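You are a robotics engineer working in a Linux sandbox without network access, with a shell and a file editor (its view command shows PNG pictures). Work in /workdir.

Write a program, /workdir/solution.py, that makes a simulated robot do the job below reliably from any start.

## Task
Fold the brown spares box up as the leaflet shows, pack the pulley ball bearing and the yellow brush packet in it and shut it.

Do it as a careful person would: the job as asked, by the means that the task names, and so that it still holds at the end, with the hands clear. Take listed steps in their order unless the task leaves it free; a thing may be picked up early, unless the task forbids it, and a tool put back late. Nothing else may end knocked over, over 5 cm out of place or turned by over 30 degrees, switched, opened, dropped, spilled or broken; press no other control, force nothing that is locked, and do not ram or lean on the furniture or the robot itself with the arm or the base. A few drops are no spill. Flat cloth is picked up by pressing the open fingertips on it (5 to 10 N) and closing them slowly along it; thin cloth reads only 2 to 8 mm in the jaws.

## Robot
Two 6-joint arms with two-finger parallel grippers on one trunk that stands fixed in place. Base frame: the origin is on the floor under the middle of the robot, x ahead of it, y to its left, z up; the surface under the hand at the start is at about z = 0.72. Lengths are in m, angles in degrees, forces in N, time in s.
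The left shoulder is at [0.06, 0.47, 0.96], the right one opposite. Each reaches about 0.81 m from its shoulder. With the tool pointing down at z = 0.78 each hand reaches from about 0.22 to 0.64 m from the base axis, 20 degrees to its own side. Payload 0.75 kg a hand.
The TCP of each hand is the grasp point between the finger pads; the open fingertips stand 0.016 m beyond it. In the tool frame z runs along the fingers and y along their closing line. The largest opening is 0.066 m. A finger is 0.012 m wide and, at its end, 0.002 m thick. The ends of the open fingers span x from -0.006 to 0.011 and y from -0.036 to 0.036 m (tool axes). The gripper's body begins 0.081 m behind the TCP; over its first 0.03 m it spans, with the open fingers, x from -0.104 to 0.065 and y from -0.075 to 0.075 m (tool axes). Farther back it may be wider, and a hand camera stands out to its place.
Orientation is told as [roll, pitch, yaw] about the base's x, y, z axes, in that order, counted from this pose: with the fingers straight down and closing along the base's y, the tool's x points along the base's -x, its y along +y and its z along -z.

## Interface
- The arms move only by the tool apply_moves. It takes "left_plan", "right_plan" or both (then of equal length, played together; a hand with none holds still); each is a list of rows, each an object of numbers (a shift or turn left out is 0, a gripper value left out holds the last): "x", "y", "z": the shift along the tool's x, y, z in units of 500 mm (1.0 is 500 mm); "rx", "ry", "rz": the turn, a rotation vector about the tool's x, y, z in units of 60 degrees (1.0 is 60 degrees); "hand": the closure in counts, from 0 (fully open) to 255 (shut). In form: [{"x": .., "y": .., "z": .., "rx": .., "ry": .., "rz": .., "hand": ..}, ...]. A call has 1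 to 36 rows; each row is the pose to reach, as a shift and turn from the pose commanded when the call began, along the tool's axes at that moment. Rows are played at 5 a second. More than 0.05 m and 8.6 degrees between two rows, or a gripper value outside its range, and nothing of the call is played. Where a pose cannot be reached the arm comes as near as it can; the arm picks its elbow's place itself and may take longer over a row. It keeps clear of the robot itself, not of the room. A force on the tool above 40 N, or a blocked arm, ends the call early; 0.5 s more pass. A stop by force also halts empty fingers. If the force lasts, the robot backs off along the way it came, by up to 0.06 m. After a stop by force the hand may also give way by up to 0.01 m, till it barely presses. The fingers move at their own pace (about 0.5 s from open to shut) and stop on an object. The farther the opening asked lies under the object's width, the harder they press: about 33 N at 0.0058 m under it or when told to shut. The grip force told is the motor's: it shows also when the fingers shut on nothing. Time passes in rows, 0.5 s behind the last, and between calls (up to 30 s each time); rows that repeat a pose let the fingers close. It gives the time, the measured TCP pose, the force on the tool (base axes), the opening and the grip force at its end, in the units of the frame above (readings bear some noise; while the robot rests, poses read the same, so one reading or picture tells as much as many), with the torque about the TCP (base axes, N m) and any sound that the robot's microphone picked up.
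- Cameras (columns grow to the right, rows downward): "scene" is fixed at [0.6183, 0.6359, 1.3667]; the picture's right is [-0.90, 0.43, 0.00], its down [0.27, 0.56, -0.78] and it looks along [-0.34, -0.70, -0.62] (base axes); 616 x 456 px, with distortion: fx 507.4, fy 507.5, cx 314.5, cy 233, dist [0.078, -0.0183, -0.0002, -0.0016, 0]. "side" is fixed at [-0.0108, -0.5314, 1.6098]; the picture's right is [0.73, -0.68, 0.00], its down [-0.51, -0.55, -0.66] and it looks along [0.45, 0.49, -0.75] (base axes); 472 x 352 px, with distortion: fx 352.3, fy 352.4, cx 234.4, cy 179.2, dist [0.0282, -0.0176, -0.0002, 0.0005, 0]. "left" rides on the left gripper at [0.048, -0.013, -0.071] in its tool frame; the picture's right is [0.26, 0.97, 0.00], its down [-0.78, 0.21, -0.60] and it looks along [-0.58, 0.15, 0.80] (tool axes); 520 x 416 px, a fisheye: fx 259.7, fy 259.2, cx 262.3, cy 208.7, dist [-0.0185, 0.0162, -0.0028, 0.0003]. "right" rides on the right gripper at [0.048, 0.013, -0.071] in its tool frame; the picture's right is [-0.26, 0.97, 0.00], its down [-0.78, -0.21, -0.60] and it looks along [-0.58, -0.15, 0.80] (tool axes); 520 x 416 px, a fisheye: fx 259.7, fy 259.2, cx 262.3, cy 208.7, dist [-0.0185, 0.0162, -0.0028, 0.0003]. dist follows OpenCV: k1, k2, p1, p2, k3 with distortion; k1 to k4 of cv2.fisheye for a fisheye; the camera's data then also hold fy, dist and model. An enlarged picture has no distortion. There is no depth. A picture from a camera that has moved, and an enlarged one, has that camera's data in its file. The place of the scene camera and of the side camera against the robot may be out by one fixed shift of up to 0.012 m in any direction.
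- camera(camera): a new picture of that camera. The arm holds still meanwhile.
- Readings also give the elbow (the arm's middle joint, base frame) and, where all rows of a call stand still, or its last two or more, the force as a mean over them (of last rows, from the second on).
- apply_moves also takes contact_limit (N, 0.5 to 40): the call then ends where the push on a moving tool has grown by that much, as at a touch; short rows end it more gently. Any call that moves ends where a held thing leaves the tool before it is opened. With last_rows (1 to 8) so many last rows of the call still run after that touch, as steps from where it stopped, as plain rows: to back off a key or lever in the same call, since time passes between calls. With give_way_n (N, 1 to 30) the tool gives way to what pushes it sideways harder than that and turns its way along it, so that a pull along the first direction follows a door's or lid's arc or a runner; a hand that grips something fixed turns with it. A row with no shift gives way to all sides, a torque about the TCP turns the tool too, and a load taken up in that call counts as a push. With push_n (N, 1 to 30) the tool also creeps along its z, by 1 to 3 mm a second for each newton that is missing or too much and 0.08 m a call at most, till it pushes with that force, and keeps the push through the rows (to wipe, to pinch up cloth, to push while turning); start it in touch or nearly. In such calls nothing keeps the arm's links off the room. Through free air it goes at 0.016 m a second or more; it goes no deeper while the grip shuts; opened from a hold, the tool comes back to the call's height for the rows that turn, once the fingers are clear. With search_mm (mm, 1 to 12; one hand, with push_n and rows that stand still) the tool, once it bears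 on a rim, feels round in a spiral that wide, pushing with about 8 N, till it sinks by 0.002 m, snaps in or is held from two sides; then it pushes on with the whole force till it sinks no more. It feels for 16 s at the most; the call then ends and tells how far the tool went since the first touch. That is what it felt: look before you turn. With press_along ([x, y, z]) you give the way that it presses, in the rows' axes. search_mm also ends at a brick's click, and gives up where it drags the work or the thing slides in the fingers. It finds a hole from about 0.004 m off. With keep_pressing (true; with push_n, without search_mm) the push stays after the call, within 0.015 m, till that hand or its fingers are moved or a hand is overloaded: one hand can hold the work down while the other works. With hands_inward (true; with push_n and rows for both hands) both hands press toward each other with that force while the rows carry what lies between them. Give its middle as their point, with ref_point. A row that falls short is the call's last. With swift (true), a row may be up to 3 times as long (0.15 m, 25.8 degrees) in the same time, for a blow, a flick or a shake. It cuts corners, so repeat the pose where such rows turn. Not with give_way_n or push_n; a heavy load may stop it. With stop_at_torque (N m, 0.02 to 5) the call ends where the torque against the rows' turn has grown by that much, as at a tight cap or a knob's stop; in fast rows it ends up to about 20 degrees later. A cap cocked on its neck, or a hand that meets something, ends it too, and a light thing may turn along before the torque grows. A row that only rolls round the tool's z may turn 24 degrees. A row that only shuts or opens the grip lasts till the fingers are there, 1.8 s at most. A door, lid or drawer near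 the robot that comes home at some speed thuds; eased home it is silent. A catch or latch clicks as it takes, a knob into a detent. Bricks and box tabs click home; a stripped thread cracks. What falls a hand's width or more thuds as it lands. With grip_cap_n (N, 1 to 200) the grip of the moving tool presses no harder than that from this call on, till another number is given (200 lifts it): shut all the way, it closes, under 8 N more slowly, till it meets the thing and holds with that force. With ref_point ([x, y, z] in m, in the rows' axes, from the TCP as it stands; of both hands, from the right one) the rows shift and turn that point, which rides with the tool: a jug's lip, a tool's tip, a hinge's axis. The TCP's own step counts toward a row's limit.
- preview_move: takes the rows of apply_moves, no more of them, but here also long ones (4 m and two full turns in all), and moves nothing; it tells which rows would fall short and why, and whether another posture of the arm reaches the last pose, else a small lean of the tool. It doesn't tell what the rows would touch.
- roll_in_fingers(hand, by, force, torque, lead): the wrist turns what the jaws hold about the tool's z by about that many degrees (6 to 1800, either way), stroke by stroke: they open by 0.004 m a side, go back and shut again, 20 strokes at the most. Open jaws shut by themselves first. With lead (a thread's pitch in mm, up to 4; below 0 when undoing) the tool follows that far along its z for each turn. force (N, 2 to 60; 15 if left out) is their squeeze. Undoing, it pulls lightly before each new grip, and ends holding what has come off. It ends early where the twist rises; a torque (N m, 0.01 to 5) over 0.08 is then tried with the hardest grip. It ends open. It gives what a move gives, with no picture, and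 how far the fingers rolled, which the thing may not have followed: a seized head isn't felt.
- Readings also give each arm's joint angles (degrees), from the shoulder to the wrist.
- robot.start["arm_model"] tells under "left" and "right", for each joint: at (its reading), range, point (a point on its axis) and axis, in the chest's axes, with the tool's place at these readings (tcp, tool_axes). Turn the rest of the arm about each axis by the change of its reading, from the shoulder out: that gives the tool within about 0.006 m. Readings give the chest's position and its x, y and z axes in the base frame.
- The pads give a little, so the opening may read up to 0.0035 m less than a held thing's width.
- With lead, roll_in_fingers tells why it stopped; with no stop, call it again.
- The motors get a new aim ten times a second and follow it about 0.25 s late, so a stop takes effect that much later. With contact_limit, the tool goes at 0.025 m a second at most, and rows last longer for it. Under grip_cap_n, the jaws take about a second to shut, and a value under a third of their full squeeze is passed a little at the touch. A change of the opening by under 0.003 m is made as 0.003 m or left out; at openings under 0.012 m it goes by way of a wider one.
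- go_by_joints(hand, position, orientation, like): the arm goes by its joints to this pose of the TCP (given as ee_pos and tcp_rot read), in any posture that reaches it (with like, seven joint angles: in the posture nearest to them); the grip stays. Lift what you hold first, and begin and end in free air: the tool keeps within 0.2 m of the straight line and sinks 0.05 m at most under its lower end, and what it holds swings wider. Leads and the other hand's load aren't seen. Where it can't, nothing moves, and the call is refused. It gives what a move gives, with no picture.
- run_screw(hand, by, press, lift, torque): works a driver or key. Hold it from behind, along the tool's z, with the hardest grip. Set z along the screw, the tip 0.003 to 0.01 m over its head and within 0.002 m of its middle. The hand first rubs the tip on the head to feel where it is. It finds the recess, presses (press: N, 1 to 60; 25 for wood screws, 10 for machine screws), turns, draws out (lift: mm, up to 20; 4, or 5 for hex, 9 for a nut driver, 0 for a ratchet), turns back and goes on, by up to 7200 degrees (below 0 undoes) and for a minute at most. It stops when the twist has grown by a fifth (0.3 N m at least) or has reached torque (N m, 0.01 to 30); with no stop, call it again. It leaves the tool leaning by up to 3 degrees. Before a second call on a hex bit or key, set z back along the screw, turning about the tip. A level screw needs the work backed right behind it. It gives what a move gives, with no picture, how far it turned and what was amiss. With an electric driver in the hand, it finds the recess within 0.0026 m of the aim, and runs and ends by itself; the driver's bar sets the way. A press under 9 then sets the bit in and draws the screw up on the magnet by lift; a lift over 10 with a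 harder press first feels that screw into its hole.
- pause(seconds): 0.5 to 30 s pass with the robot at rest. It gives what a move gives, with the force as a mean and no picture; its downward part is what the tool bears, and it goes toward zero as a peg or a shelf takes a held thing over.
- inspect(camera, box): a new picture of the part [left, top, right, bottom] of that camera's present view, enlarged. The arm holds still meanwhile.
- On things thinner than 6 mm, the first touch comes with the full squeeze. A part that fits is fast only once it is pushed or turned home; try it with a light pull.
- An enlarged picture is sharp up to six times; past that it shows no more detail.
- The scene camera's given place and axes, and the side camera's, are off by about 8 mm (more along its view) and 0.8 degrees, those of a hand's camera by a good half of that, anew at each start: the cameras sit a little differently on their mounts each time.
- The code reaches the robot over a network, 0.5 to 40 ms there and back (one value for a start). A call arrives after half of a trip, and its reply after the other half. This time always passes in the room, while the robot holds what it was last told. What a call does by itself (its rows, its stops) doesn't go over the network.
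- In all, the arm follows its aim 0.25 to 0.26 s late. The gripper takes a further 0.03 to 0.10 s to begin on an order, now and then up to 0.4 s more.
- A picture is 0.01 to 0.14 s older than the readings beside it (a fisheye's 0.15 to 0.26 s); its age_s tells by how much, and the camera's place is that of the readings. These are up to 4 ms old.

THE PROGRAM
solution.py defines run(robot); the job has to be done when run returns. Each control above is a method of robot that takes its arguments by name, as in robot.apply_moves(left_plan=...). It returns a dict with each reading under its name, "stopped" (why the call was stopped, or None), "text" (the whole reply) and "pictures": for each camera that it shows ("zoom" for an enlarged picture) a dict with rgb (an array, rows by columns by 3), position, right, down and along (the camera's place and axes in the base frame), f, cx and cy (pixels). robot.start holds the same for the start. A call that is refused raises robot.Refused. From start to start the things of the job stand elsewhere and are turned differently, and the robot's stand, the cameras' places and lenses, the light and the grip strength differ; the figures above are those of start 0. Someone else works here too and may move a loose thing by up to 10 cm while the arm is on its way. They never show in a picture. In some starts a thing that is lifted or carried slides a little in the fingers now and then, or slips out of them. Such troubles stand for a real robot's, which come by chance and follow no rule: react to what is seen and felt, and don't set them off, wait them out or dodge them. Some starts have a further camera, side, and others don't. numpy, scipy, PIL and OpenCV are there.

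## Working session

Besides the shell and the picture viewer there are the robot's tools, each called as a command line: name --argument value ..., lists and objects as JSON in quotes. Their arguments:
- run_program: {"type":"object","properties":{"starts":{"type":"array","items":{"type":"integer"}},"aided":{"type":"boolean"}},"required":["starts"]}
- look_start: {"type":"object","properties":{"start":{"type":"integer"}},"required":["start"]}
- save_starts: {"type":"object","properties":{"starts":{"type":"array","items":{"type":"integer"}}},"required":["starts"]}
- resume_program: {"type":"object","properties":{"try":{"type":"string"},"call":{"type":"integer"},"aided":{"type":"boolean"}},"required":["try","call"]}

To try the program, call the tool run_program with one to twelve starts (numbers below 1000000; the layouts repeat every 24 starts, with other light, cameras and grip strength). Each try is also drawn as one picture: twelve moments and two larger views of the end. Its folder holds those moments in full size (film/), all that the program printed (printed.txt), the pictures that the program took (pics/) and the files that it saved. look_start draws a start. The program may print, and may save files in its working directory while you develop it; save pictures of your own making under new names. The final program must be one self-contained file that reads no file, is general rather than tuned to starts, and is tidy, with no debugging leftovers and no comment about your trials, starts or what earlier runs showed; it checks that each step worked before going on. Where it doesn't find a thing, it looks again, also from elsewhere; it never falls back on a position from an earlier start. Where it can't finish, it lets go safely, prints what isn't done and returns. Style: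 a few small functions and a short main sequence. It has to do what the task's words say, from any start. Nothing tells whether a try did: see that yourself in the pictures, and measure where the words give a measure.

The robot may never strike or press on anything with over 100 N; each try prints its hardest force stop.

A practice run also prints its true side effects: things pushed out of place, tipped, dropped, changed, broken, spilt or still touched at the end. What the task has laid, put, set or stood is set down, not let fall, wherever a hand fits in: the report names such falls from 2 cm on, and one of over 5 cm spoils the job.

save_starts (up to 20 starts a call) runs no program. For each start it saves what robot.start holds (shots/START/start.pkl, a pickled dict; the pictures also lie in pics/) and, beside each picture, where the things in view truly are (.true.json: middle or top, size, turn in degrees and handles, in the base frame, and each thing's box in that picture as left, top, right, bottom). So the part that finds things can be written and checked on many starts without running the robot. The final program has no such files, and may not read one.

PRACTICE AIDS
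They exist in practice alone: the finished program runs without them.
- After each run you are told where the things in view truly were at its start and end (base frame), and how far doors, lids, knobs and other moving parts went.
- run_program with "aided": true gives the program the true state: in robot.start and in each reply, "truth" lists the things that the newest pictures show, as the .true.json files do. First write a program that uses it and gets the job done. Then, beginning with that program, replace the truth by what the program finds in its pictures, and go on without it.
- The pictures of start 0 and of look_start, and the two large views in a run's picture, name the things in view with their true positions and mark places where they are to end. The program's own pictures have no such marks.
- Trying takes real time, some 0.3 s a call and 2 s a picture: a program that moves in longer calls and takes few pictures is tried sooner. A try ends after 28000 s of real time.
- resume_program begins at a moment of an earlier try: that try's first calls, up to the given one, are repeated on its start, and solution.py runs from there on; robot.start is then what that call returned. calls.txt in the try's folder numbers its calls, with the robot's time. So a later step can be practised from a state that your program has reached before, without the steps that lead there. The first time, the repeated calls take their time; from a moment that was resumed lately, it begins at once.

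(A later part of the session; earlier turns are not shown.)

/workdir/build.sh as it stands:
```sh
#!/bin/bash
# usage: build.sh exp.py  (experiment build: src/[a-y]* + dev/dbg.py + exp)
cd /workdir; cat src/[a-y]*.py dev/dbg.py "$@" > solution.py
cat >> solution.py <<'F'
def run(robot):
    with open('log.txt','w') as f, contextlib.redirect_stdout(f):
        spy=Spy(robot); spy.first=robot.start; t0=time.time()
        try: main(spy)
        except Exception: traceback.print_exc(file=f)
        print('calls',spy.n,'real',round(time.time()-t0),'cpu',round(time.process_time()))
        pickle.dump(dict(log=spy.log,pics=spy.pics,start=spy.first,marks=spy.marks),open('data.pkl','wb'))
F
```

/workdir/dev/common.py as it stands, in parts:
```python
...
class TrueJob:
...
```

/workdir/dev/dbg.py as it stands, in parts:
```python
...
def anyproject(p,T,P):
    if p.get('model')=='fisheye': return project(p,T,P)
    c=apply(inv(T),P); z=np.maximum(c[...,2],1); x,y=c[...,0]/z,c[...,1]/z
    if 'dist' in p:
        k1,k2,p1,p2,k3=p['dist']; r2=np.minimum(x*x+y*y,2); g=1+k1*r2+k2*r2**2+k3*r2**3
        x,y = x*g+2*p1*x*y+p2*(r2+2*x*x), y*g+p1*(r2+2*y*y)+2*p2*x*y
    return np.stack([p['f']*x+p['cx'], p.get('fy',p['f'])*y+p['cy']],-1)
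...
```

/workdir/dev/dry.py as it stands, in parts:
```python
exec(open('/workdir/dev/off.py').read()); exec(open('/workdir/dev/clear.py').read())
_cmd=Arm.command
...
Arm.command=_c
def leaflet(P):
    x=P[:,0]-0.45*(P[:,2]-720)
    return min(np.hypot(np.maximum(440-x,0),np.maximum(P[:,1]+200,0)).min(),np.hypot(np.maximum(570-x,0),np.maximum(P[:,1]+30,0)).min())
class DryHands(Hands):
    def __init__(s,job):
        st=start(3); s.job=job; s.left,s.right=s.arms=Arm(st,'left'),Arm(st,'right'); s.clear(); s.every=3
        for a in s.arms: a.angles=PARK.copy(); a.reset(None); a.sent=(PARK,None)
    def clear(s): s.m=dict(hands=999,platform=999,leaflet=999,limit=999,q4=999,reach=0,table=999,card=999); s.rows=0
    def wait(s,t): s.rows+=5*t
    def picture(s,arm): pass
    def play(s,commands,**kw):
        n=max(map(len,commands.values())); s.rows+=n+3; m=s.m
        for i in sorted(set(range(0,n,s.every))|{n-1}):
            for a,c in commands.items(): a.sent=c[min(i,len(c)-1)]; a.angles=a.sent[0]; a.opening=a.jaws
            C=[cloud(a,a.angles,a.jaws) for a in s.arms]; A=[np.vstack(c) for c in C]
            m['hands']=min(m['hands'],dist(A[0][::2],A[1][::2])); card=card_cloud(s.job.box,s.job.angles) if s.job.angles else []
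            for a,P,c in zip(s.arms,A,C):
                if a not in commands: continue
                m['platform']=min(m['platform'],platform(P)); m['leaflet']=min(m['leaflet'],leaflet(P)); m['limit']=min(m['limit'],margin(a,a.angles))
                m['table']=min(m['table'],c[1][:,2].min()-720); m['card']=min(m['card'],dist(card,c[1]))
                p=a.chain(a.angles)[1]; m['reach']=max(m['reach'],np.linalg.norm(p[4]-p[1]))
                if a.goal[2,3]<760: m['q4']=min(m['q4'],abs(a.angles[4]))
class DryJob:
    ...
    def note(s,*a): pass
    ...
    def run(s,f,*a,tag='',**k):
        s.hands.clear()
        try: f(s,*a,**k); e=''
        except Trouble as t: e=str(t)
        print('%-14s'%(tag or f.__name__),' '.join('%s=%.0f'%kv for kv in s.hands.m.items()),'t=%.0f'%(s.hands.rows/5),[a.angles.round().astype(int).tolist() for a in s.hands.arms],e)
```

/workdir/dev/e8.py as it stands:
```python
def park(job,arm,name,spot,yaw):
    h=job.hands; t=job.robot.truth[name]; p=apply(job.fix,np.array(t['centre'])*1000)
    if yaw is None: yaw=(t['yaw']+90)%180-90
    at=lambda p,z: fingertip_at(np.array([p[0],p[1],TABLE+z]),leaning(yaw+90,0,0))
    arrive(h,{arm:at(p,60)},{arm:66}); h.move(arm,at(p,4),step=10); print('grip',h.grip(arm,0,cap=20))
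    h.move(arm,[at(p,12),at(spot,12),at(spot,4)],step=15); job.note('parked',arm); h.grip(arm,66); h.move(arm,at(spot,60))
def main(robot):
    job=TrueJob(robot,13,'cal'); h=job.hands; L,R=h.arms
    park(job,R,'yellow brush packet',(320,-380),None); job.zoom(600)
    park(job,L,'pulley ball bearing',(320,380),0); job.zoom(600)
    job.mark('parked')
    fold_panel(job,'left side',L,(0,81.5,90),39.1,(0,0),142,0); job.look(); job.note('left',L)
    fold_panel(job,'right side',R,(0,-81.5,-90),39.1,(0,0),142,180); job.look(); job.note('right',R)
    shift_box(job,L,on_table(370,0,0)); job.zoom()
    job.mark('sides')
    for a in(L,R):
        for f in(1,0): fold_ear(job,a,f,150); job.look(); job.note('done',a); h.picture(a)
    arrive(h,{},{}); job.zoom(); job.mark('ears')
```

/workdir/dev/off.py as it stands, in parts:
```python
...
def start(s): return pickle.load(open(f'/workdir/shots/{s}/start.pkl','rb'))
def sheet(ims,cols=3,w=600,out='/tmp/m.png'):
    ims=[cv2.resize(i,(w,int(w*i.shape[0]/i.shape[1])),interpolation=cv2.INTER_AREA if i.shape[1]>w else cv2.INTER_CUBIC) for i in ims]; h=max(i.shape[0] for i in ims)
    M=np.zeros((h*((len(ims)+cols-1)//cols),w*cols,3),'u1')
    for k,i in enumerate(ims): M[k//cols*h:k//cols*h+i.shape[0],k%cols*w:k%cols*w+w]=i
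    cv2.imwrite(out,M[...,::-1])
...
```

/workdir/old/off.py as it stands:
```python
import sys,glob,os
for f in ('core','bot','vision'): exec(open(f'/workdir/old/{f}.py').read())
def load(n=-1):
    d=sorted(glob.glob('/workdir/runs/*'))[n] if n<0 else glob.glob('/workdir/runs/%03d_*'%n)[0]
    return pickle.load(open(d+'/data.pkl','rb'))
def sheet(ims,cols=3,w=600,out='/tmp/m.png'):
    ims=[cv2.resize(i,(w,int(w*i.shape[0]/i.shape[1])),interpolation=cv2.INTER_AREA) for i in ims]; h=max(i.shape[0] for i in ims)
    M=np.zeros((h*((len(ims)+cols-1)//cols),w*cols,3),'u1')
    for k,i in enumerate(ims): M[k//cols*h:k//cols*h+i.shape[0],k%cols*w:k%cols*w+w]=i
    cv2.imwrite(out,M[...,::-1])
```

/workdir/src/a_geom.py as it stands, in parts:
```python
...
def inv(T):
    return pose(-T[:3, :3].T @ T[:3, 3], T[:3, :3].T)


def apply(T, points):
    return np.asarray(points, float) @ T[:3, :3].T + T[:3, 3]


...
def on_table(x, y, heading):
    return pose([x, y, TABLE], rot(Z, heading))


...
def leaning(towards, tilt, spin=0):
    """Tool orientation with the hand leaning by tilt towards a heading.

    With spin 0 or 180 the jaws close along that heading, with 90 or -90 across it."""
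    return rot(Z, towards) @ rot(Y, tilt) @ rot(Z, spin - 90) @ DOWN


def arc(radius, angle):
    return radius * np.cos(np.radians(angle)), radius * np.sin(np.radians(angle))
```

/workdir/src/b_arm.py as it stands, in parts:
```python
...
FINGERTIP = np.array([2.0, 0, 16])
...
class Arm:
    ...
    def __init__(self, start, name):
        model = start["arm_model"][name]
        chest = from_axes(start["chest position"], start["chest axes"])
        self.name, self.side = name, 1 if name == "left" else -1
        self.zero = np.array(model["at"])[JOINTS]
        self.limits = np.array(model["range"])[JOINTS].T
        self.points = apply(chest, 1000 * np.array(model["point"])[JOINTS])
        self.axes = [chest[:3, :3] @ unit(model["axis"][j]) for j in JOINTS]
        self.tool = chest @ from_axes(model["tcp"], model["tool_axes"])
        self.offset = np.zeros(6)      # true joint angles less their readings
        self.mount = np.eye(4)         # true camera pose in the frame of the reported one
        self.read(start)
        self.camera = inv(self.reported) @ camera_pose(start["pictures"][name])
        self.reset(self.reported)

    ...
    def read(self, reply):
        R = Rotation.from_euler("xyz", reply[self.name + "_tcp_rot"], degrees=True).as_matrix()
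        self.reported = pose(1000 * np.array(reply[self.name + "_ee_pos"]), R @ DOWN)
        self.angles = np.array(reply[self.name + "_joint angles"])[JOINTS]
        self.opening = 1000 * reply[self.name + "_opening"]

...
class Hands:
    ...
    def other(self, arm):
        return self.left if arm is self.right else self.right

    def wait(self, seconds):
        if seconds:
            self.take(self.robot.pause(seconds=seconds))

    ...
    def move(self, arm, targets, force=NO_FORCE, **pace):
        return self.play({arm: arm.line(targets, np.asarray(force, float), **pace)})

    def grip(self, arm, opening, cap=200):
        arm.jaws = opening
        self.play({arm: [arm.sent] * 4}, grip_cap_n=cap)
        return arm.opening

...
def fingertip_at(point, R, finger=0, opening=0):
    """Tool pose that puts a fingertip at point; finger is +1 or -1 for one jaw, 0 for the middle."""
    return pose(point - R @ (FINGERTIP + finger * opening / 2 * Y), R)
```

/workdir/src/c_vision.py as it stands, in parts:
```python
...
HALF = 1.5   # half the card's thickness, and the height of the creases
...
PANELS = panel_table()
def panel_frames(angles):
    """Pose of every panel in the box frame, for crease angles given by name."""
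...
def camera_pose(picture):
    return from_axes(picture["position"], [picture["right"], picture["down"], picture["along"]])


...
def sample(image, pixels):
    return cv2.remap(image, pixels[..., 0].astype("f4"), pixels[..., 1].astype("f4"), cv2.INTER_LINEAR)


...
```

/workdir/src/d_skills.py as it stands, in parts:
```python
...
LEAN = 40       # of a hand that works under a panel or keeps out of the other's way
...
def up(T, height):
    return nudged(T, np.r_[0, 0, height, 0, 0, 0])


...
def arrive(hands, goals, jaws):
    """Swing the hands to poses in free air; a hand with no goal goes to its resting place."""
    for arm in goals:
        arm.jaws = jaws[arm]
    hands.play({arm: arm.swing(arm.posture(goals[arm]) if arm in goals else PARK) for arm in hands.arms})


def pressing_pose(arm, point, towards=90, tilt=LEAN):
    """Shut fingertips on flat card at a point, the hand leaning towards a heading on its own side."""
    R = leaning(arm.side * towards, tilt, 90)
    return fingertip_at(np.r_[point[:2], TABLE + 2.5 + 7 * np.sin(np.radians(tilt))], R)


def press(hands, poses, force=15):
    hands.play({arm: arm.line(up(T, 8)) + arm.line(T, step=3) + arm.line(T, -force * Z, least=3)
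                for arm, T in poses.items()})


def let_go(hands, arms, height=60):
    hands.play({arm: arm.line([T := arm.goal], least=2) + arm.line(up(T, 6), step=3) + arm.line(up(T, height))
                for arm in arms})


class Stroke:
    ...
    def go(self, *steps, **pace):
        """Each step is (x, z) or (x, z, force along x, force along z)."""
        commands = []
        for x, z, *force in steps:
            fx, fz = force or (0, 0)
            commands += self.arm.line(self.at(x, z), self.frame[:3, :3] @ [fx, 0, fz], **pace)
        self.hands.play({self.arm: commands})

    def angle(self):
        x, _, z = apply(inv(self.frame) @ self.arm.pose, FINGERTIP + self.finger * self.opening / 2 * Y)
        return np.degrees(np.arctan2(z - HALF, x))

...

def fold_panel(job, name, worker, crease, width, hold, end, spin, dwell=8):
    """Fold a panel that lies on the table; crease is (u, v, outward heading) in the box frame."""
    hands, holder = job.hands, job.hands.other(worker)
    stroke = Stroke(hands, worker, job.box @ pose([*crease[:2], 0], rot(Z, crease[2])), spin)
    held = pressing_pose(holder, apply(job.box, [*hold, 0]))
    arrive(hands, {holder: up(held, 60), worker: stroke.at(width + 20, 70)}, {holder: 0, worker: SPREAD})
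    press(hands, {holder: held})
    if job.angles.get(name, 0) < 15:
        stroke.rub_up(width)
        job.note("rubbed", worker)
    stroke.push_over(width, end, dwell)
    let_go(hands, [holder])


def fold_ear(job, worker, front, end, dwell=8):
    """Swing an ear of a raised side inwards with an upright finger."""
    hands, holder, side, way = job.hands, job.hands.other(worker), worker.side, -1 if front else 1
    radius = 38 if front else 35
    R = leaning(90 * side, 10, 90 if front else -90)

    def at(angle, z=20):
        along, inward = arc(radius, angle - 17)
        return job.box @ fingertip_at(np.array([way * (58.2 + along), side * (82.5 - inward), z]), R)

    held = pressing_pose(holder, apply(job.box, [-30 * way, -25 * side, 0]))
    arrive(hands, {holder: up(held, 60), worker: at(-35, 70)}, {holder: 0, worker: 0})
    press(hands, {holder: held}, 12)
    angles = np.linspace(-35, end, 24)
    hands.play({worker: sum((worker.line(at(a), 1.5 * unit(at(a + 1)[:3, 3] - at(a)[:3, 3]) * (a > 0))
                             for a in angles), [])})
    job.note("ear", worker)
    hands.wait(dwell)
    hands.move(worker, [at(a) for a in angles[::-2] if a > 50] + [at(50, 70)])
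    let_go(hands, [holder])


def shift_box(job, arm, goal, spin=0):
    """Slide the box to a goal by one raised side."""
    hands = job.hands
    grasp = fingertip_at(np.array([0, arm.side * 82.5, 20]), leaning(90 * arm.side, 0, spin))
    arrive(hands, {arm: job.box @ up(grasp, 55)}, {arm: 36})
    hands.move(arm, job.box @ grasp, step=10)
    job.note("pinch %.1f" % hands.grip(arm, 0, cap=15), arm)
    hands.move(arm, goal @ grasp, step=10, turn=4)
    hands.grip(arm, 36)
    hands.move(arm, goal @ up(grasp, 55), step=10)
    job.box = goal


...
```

```bash
cd /workdir && python - <<'E'
s=open('src/d_skills.py').read()
i=s.index("    def angle(self):"); j=s.index("def fold_panel(")
s=s[:i]+'''    def tip(self):
        return apply(inv(self.frame) @ self.arm.pose, FINGERTIP + self.finger * self.opening / 2 * Y)[[0, 2]]

    def rub_up(self, width, push=9, end=50):
        """Raise a flat panel by friction on its cut edge, far enough to leave a gap under it."""
        self.go((width + 6, 10))
        self.go((width + 6, 0), step=3)
        self.go((width, 0, -push, 0), least=6)
        print("   edge at", (self.tip() - [width, 1.3]).round(1))
        for angle in range(10, 91, 10):
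            x, z = arc(width, angle)
            self.go((x, z + HALF, *np.add(arc(-push, angle), arc(4, angle + 90))), least=4)
            x, z = self.tip()
            if np.degrees(np.arctan2(z - HALF, x)) > end:
                break
        print("   rubbed to", angle, self.tip().round(1))
        self.go(arc(width + 8, angle), (width + 14, 25), least=3)

    def push_over(self, width, end, dwell):
        """Go under a raised panel, bend it to the angle end and keep it there while the crease sets."""
        def under(angle):
            x, z = np.subtract(arc(width, angle), arc(8, max(90 - LEAN, angle))) + arc(HALF, angle - 90)
            return x, max(z + HALF, 7 if angle < 90 else 0)

        self.go((width + 14, 7))
        self.go(under(20), step=4)
        angles = np.linspace(25, end, int(end * width / 250))
        self.go(*[(*under(a), *arc(4, a + 90)) for a in angles])
        self.hands.wait(dwell)
        self.go(*[under(a) for a in angles[::-2] if a > 45], (width + 10, 25), (width + 20, 70))


'''+s[j:]
open('src/d_skills.py','w').write(s)
s=open('dev/e8.py').read()
i=s.index("    job=TrueJob"); j=s.index("    fold_panel(")
s=s[:i]+"    job=TrueJob(robot,19,'parked'); h=job.hands; L,R=h.arms\n"+s[j:]
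open('dev/e8.py','w').write(s)
E
./build.sh dev/common.py dev/e8.py
```

```text
(no output)
```

resume_program --try "019_start3" --call 60 --aided true

```text
start 3: the program ran to its end; ended at 324 s after 76 calls; force stops 0; side effects: none; picture: runs/020_start3/film.png
truly, at the start (base frame, m): brown spares box middle [0.324, -0.033, 0.721], turned -92.0 degrees; pulley ball bearing middle [0.393, 0.183, 0.731], turned 169.0 degrees; brown spares box inside top [0.325, -0.033, 0.723], turned -92.0 degrees; yellow brush packet middle [0.416, -0.233, 0.731], turned -55.0 degrees; brown spares box right back ear middle [0.401, -0.136, 0.721], turned to 0.0 degrees (shut 90.0, open 0.0); brown spares box right side middle [0.32, -0.134, 0.721], turned to 0.0 degrees (shut 90.0, open 0.0); brown spares box right lid wing middle [0.48, -0.129, 0.721], turned to 0.0 degrees (shut 90.0, open 0.0); brown spares box left side middle [0.327, 0.068, 0.721], turned to 0.0 degrees (shut 90.0, open 0.0); brown spares box right front ear middle [0.238, -0.131, 0.721], turned to -0.0 degrees (shut 90.0, open 0.0); brown spares box left back ear middle [0.407, 0.065, 0.721], turned to 0.0 degrees (shut 90.0, open 0.0); brown spares box back wall middle [0.405, -0.035, 0.721], turned to -0.0 degrees (shut 90.0, open 0.0); brown spares box left front ear middle [0.244, 0.071, 0.721], turned to -0.0 degrees (shut 90.0, open 0.0); brown spares box lid middle [0.481, -0.038, 0.721], turned to -0.0 degrees (shut 90.0, open 0.0); brown spares box left lid wing middle [0.486, 0.053, 0.721], turned to 0.0 degrees (shut 90.0, open 0.0); brown spares box front wall middle [0.242, -0.03, 0.721], turned to -0.0 degrees (shut 90.0, open 0.0); brown spares box wall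 top middle [0.219, -0.03, 0.721], turned to -0.0 degrees (shut 90.0, open 0.0)
truly, at the end (base frame, m): brown spares box middle [0.417, 0.017, 0.721], turned -85.0 degrees; pulley ball bearing middle [0.325, 0.38, 0.731], turned 169.0 degrees; brown spares box inside top [0.419, 0.017, 0.723], turned -85.0 degrees; yellow brush packet middle [0.323, -0.381, 0.731], turned -54.0 degrees; leaflet middle [0.635, -0.406, 0.853], turned -93.0 degrees; brown spares box left side middle [0.41, 0.104, 0.74], turned to 72.0 degrees (shut 90.0, open 0.0); brown spares box left front ear middle [0.339, 0.079, 0.746], turned to 53.1 degrees (shut 90.0, open 0.0); brown spares box right front ear middle [0.343, -0.068, 0.741], turned to 11.9 degrees (shut 90.0, open 0.0); brown spares box left back ear middle [0.469, 0.088, 0.747], turned to 90.5 degrees (shut 90.0, open 0.0); brown spares box right side middle [0.425, -0.066, 0.741], turned to 86.8 degrees (shut 90.0, open 0.0); brown spares box right back ear middle [0.505, -0.057, 0.741], turned to 2.8 degrees (shut 90.0, open 0.0); brown spares box left lid wing middle [0.568, 0.122, 0.722], turned to 0.2 degrees (shut 90.0, open 0.0); brown spares box front wall middle [0.336, 0.009, 0.722], turned to 0.2 degrees (shut 90.0, open 0.0); brown spares box wall top middle [0.314, 0.007, 0.722], turned to -0.3 degrees (shut 90.0, open 0.0); brown spares box inner wall middle [0.291, 0.005, 0.722], turned to 1.2 degrees (shut 90.0, open 0.0); brown spares box back wall middle [0.498, 0.024, 0.722], turned to 0.0 degrees (shut 90.0, open 0.0)
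truly, parts that move: brown spares box right back ear turns from 90 (shut) to 0 (open) degrees: 0 at the start, -29.4 to 17.8 on the way, 2.8 at the end; brown spares box right side turns from 90 (shut) to 0 (open) degrees: 0 at the start, 0 to 146.8 on the way, 86.8 at the end; brown spares box right lid wing turns from 90 (shut) to 0 (open) degrees: 0 at the start, 0 to 0.1 on the way, 0.1 at the end; brown spares box left side turns from 90 (shut) to 0 (open) degrees: 0 at the start, 0 to 143.8 on the way, 72 at the end; brown spares box right front ear turns from 90 (shut) to 0 (open) degrees: -0 at the start, -29.4 to 31.3 on the way, 11.9 at the end; brown spares box left back ear turns from 90 (shut) to 0 (open) degrees: 0 at the start, -22.1 to 157.1 on the way, 90.5 at the end; brown spares box back wall turns from 90 (shut) to 0 (open) degrees: -0 at the start, -0.7 to 2 on the way, 0 at the end; brown spares box left front ear turns from 90 (shut) to 0 (open) degrees: -0 at the start, -22.1 to 93 on the way, 53.1 at the end
```

```bash
cd /workdir && cat $(ls -d runs/* | tail -1)/log.txt
```

```text
   edge at [-0.4  0. ]
   rubbed to 50 [23.3 33.1]
#71 rubbed l err [ 0.2 -0.9 -0.2] F [ 2. -3.  1.] op 50.0 LS=21 box (array([324., -33.,  -2.]), 0)
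#77 left l err [-1.   1.2 -2.2] F [ 8. -6. -7.] op 50.0 LS=85 LFE=-8 LBE=-8 box (array([324., -33.,  -2.]), 0)
   edge at [0.8 1.3]
   rubbed to 60 [15.9 38.8]
#89 rubbed r err [-2.1 -1.2 -3.2] F [1. 2. 4.] op 50.3 LS=85 LFE=-8 LBE=-8 RS=30 box (array([324., -33.,  -2.]), 0)
#95 right r err [-0.8 -1.1 -0.9] F [ 5.  5. -6.] op 50.3 LS=85 LFE=-8 LBE=-8 RS=87 RFE=-13 RBE=-13 box (array([325., -33.,  -2.]), 0)
#98 pinch 2.1 l err [-1.6  0.9 -2.4] F [-1.  2.  2.] op 2.1 LS=90 LFE=-8 LBE=-8 RS=87 RFE=-13 RBE=-13 box (array([325., -31.,  -2.]), 0)
zoom LS=85 LFE=-8 LBE=-8 RS=87 RFE=-13 RBE=-13 [370.5   1.1   0.2]
MARK sides call 102
#105 ear l err [-9.1 -3.8  1.9] F [-8.  4.  5.] op 0.0 front=1 rim=1 LS=91 LFE=90 LBE=-8 RS=78 RFE=-13 RBE=-13 box (array([398., -13.,  -1.]), 0)
#108 done l err [-0.8  2.2 -1.7] F [-1.  0. -6.] op 0.0 front=0 rim=1 LS=85 LFE=53 LBE=-8 RS=78 RFE=-13 RBE=-13 box (array([389.,  -5.,  -2.]), 0)
#113 ear l err [-2.4 -2.5 -0.7] F [ 13. -12.  -6.] op 0.0 rim=1 LS=89 LFE=53 LBE=157 RS=76 RFE=-13 RBE=-13 box (array([389.,  -5.,  -2.]), 0)
#116 done l err [ 1.8 -0.1 -0.4] F [-1.  1. -6.] op 0.0 rim=1 LS=78 LFE=53 LBE=91 RS=76 RFE=-13 RBE=-13 box (array([389.,  -4.,  -2.]), 0)
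#121 ear r err [-18.7   3.2  -3. ] F [-11.  -5.   5.] op 0.0 front=-8 rim=4 inner=2 back=2 LS=72 LFE=53 LBE=91 RS=105 RFE=31 RBE=-13 box (array([418.,  18.,  -4.]), 2)
#124 done r err [-0.3 -0.9 -0.2] F [ 1.  3. -7.] op 0.0 rim=1 inner=1 LS=72 LFE=53 LBE=90 RS=87 RFE=15 RBE=-13 box (array([405.,   7.,  -4.]), 0)
#129 ear r err [ 35.  -25.6   5.3] F [20.  7. -2.] op 0.0 inner=1 LS=72 LFE=53 LBE=90 RS=98 RFE=14 RBE=18 box (array([407.,   8.,  -2.]), 0)
#132 done r err [ 0.8 -2.6 -0.8] F [ 3.  2. -6.] op 0.0 inner=1 LS=72 LFE=53 LBE=90 RS=87 RFE=12 RBE=3 box (array([417.,  17.,   5.]), 0)
zoom inner=1 LS=72 LFE=53 LBE=90 RS=87 RFE=12 RBE=3 [413.4  17.2   5.2]
MARK ears call 136
calls 136 real 233 cpu 2
```

```bash
cd /workdir && python - <<'E'
s=open('src/d_skills.py').read()
i=s.index("def fold_ear("); j=s.index("def shift_box(")
s=s[:i]+'''def on_panel(job, name, angles):
    return job.box @ panel_frames(angles)[list(PANELS).index(name)]


def fold_ear(job, worker, end_name, end, spin, dwell=10):
    """Pinch an ear of a raised side and turn it about its crease."""
    hands, holder, way = job.hands, job.hands.other(worker), -1 if end_name == "front" else 1
    side, ear = f"{worker.name} side", f"{worker.name} {end_name} ear"
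    upright = on_panel(job, side, {side: 90})
    grasp = inv(upright) @ job.box @ fingertip_at(np.array([way * 92.5, worker.side * 81.5, 26]), leaning(90, 0, spin))

    def at(angle, lean=86):
        return on_panel(job, ear, {side: lean, ear: angle}) @ grasp

    begin = at(job.angles.get(ear, 0), job.angles[side])
    held = pressing_pose(holder, apply(job.box, [125 if way < 0 else -88, 0, 0]))
    arrive(hands, {holder: up(held, 60), worker: up(begin, 45)}, {holder: 0, worker: 30})
    press(hands, {holder: held}, 12)
    hands.move(worker, begin, step=10)
    job.note("pinch %.1f" % hands.grip(worker, 0), worker)
    hands.move(worker, [at(a) for a in np.arange(job.angles.get(ear, 0), end, 6)] + [at(end)], turn=7)
    job.note("ear", worker)
    hands.wait(dwell)
    hands.move(worker, [at(a) for a in np.arange(end, 88, -7)], turn=7.5)
    hands.grip(worker, 24)
    hands.move(worker, up(worker.goal, 45), step=10)
    let_go(hands, [holder])


'''+s[j:]
open('src/d_skills.py','w').write(s)
E
cat > /tmp/d1.py <<'E'
exec(open('/workdir/dev/dry.py').read())
for cx in (350,370):
  for n in('back','front'):
    for sp in(0,180):
        j=DryJob(cx,0,0,{'left side':85,'right side':85}); L,R=j.hands.arms
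        j.run(fold_ear,L,n,150,sp,tag=f'L {n} {sp}')
        j=DryJob(cx,0,0,{'left side':85,'right side':85}); L,R=j.hands.arms
        j.run(fold_ear,R,n,150,180-sp,tag=f'R {n} {180-sp}')
E
python /tmp/d1.py
```

```text
L back 0       hands=24 platform=0 leaflet=99 limit=17 q4=20 reach=545 table=18 card=26 t=34 [[50, 46, 66, 3, 64, -45], [59, 30, 112, 84, 20, 71]] 
R back 180     hands=93 platform=0 leaflet=45 limit=20 q4=20 reach=531 table=18 card=26 t=11 [[59, 40, 110, 106, 20, 47], [44, 50, 70, 4, 57, -138]] the right arm cannot reach [432. -63. 763.]
L back 180     hands=93 platform=0 leaflet=105 limit=20 q4=20 reach=531 table=18 card=26 t=11 [[44, 50, 70, 4, 57, -138], [59, 40, 110, 106, 21, 48]] the left arm cannot reach [432.  63. 763.]
R back 0       hands=24 platform=0 leaflet=12 limit=17 q4=20 reach=545 table=18 card=26 t=34 [[59, 30, 112, 84, 20, 71], [50, 46, 66, 3, 64, -45]] 
L front 0      hands=127 platform=6 leaflet=0 limit=12 q4=39 reach=535 table=18 card=26 t=10 [[61, 33, 104, 4, 39, 59], [38, 58, 67, 52, 39, 91]] the left arm cannot reach [308.  56. 764.]
R front 180    hands=57 platform=10 leaflet=99 limit=12 q4=39 reach=534 table=18 card=26 t=34 [[38, 51, 69, 48, 43, 97], [60, 35, 89, 2, 53, -27]] 
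L front 180    hands=54 platform=10 leaflet=0 limit=12 q4=39 reach=535 table=18 card=26 t=34 [[60, 35, 89, 2, 53, -27], [38, 51, 69, 48, 43, 97]] 
R front 0      hands=128 platform=6 leaflet=99 limit=12 q4=39 reach=534 table=18 card=26 t=10 [[38, 58, 67, 53, 39, 91], [62, 33, 104, 4, 39, 59]] the right arm cannot reach [308. -56. 764.]
L back 0       hands=24 platform=17 leaflet=82 limit=14 q4=21 reach=559 table=18 card=26 t=34 [[48, 49, 61, 3, 67, -47], [56, 32, 109, 79, 21, 74]] 
R back 180     hands=93 platform=17 leaflet=34 limit=17 q4=21 reach=546 table=18 card=26 t=11 [[56, 41, 108, 99, 21, 53], [43, 53, 64, 4, 60, -139]] the right arm cannot reach [452. -63. 763.]
L back 180     hands=93 platform=17 leaflet=96 limit=17 q4=21 reach=545 table=18 card=26 t=11 [[43, 53, 64, 4, 60, -139], [56, 41, 108, 99, 21, 53]] the left arm cannot reach [452.  63. 763.]
R back 0       hands=24 platform=17 leaflet=5 limit=14 q4=21 reach=559 table=18 card=26 t=34 [[56, 32, 109, 79, 21, 74], [48, 49, 61, 3, 67, -47]] 
L front 0      hands=127 platform=25 leaflet=0 limit=8 q4=43 reach=550 table=18 card=26 t=10 [[59, 34, 101, 4, 40, 56], [37, 62, 61, 49, 43, 94]] the left arm cannot reach [331.  58. 764.]
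R front 180    hands=57 platform=26 leaflet=82 limit=9 q4=42 reach=550 table=18 card=26 t=34 [[37, 54, 63, 45, 46, 100], [58, 36, 85, 3, 55, -29]] 
L front 180    hands=54 platform=26 leaflet=0 limit=8 q4=43 reach=550 table=18 card=26 t=34 [[58, 36, 85, 3, 55, -29], [37, 54, 63, 45, 46, 100]] 
R front 0      hands=128 platform=25 leaflet=82 limit=9 q4=42 reach=550 table=18 card=26 t=10 [[37, 61, 61, 49, 42, 94], [59, 34, 101, 4, 40, 56]] the right arm cannot reach [331. -58. 764.]
```

```bash
cd /workdir && cat > /tmp/td.py <<'E'
exec(open('/workdir/dev/off.py').read())
ims=[]
xs=np.arange(900,100,-2.5); ys=np.arange(500,-700,-2.5); G=np.stack([*np.meshgrid(xs,ys,indexing='ij'),np.full((len(xs),len(ys)),720.)],-1)
for s in range(24):
    P=start(s)['pictures']; p=P['scene']; im=sample(p['rgb'],anyproject(p,camera_pose(p),G)).copy()
    for x in range(200,900,100): im[int((900-x)/2.5),::4]=255
    for y in range(-600,500,100): im[::4,int((500-y)/2.5)]=255 if y else (255,0,0)
    cv2.putText(im,f"{s} {list(P)} {np.round(p['position'],2)}",(3,12),0,.4,(255,255,0),1); ims.append(im)
sheet(ims,4,480)
E
python /tmp/td.py
```

```text
(no output)
```

View /tmp/m.png

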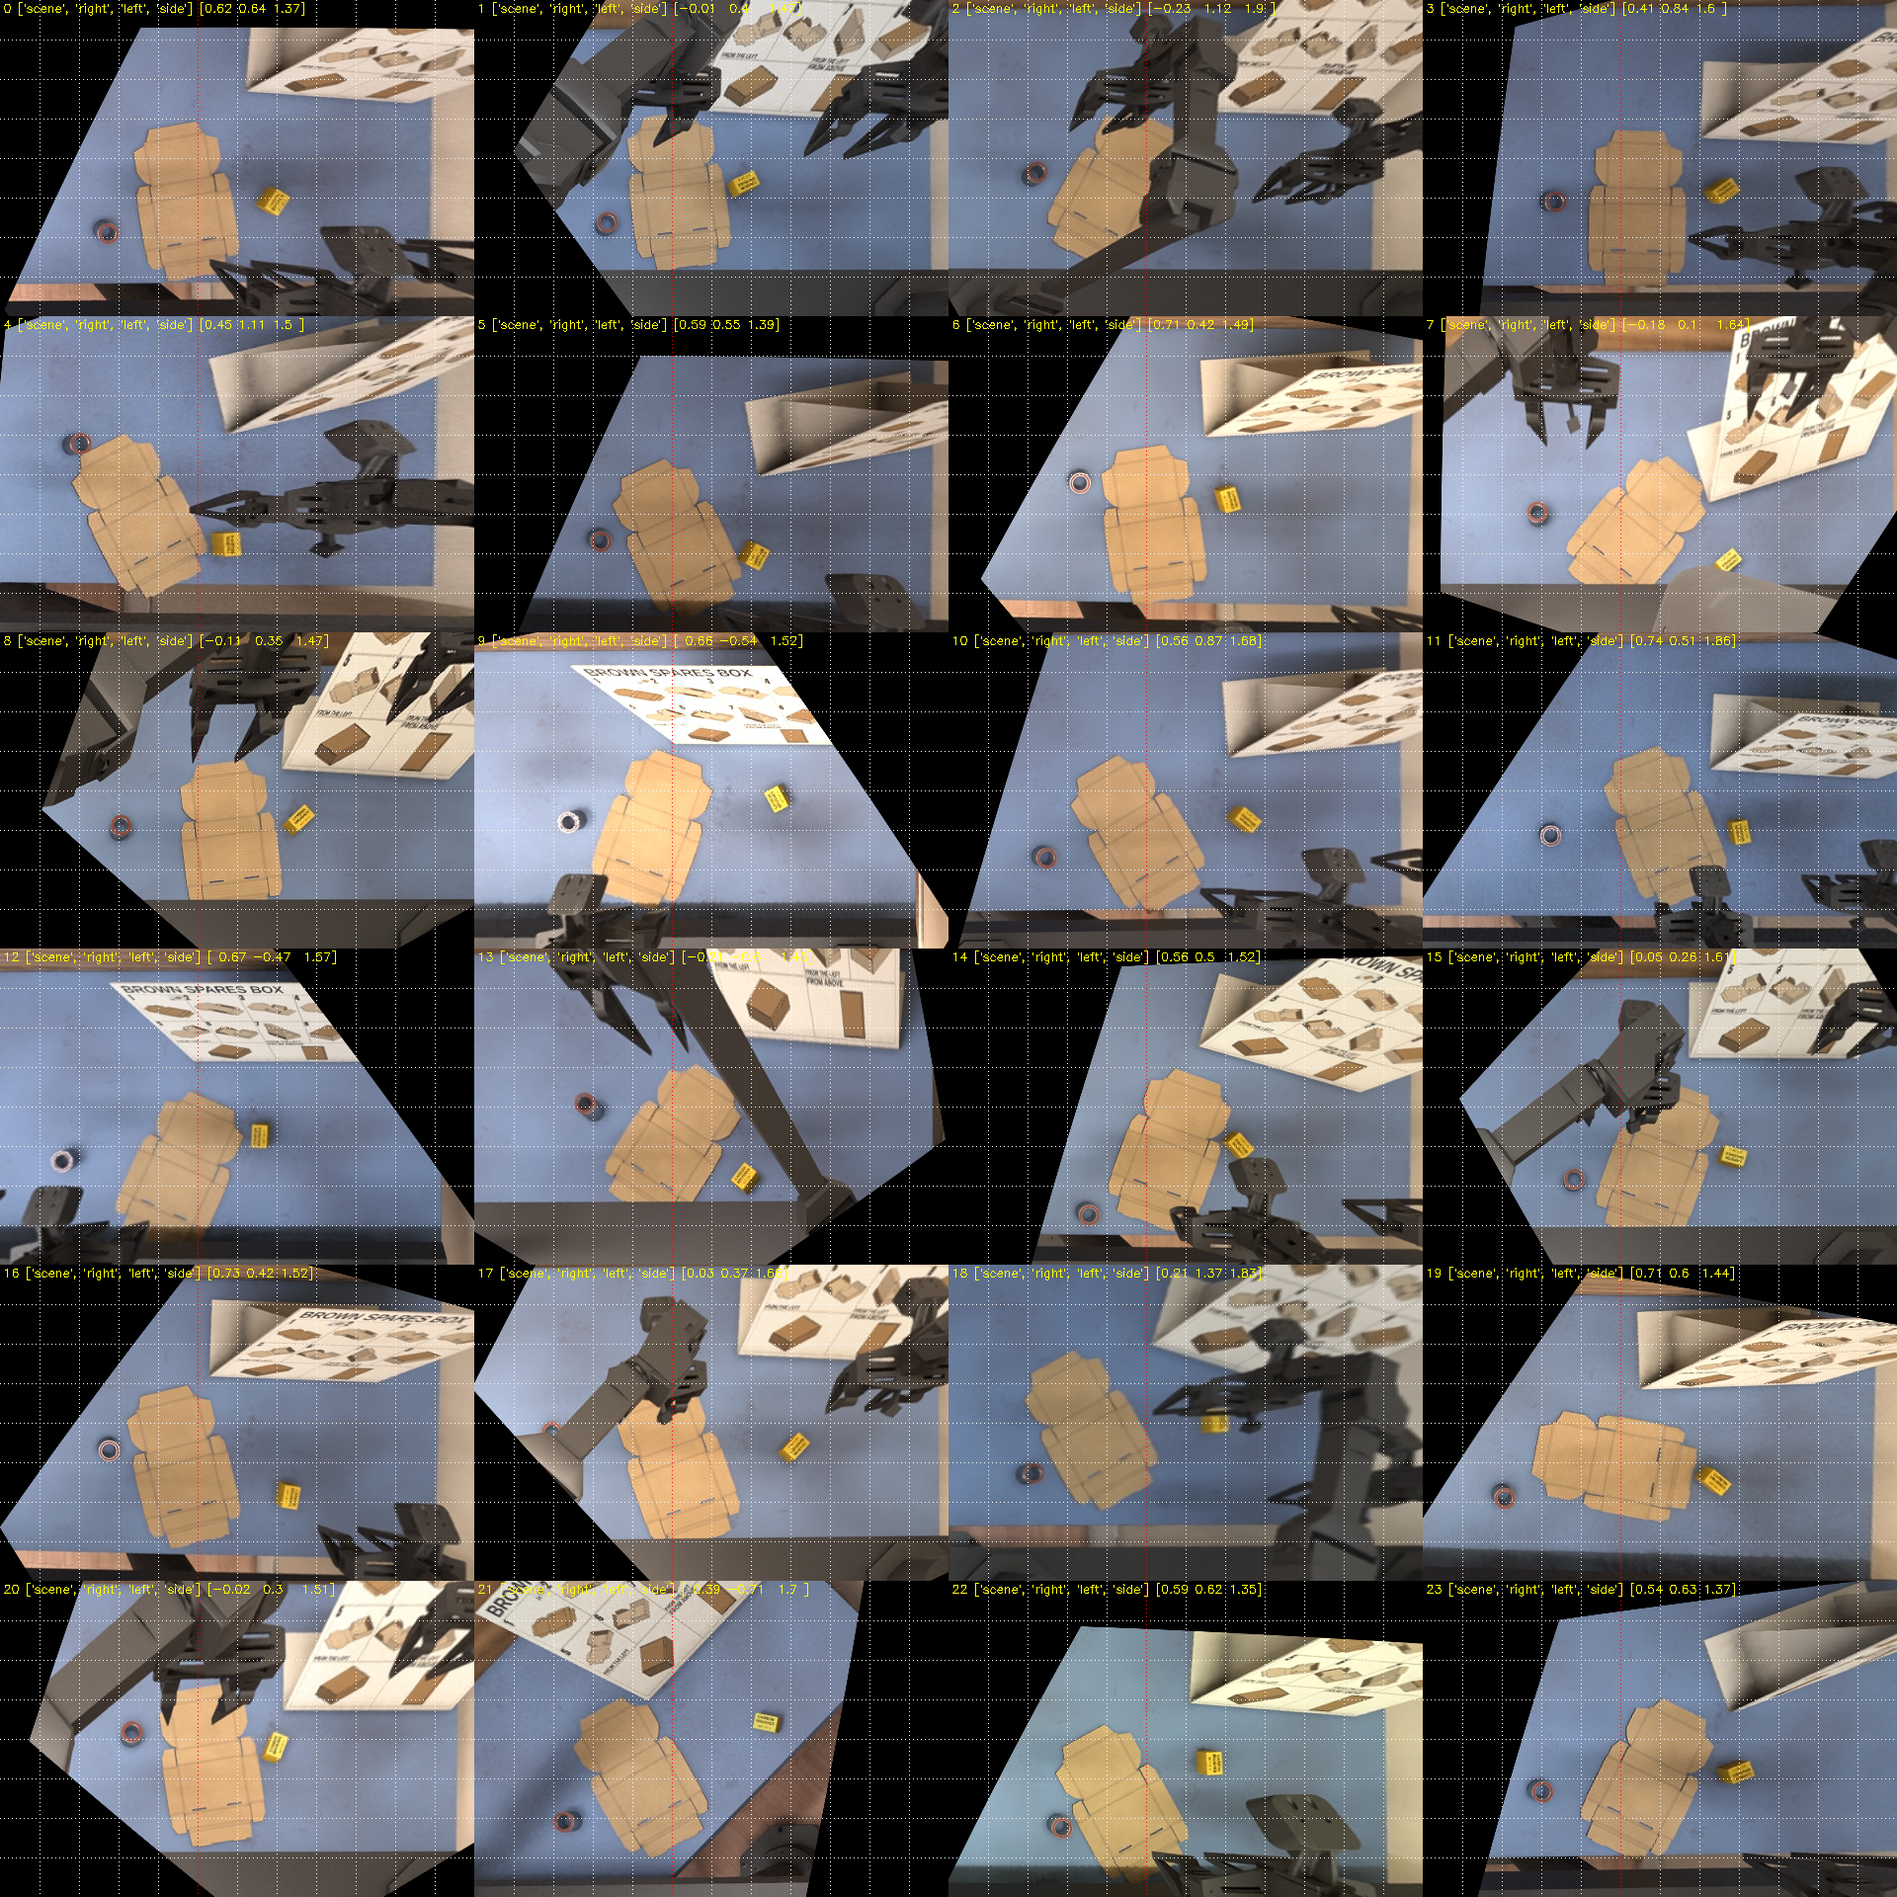

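```bash
cd /workdir
python - <<'E'
s=open('dev/dry.py').read()
i=s.index("def leaflet(P)"); j=s.index("class DryHands")
s=s[:i]+'''LEAF=[inv(on_table(*c)) for c in((435,-228,-73),(500,-220,-80),(550,-210,-93),(585,-50,-85),(590,-115,-94),(615,10,-90),(600,60,-46))]
def leaflet(P):
    out=[]
    for T in LEAF:
        p=apply(T,P); out.append(np.sqrt(np.maximum(-p[:,0],0)**2+np.maximum((0.36*p[:,2]-p[:,1])*.94,0)**2+np.maximum(p[:,2]-265,0)**2).min())
    return min(out)
'''+s[j:]
open('dev/dry.py','w').write(s)
s=open('src/d_skills.py').read()
s=s.replace('def fold_ear(job, worker, end_name, end, spin, dwell=10):','def fold_ear(job, worker, side_name, end_name, end, spin, dwell=10):')
s=s.replace('f"{worker.name} side", f"{worker.name} {end_name} ear"','f"{side_name} side", f"{side_name} {end_name} ear"')
s=s.replace("worker.side * 81.5, 26]","(1 if side_name == 'left' else -1) * 81.5, 26]")
s=s.replace("[125 if way < 0 else -88, 0, 0]","[85 if way < 0 else -85, 0, 0]")
open('src/d_skills.py','w').write(s)
E
cat > /tmp/d1.py <<'E'
exec(open('/workdir/dev/dry.py').read())
for n in('back','front'):
  for side in('left','right'):
    for sp in(0,180):
        j=DryJob(360,20,90,{'left side':85,'right side':85}); L,R=j.hands.arms
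        j.run(fold_ear,L if n=='back' else R,side,n,150,sp,tag=f'{side} {n} {sp}')
E
python /tmp/d1.py
```

```text
left back 0    hands=39 platform=3 leaflet=34 limit=19 q4=29 reach=477 table=18 card=67 t=34 [[59, 33, 92, -4, 53, 57], [41, 32, 109, 72, 31, 70]] 
left back 180  hands=86 platform=3 leaflet=34 limit=1 q4=29 reach=473 table=18 card=67 t=34 [[59, 33, 92, -4, 53, -122], [41, 32, 109, 72, 31, 70]] 
right back 0   hands=147 platform=95 leaflet=34 limit=19 q4=29 reach=539 table=18 card=67 t=10 [[41, 51, 66, 4, 66, 130], [41, 41, 107, 85, 29, 54]] the left arm cannot reach [417. 102. 764.]
right back 180 hands=72 platform=95 leaflet=34 limit=12 q4=29 reach=568 table=18 card=67 t=34 [[47, 47, 65, 3, 71, 50], [41, 32, 109, 72, 31, 70]] 
left front 0   hands=86 platform=3 leaflet=100 limit=2 q4=31 reach=509 table=18 card=69 t=34 [[37, 29, 115, 75, 32, 62], [62, 38, 81, -4, 58, -120]] 
left front 180 hands=39 platform=3 leaflet=88 limit=17 q4=31 reach=513 table=18 card=69 t=34 [[37, 29, 115, 75, 32, 62], [61, 39, 81, -4, 59, 59]] 
right front 0  hands=72 platform=95 leaflet=19 limit=1 q4=31 reach=598 table=18 card=69 t=34 [[37, 29, 115, 75, 32, 62], [50, 54, 51, 3, 78, 53]] 
right front 180 hands=147 platform=95 leaflet=0 limit=12 q4=31 reach=566 table=18 card=69 t=10 [[37, 39, 113, 88, 31, 46], [45, 58, 54, 4, 72, 133]] the right arm cannot reach [420. -65. 764.]
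```

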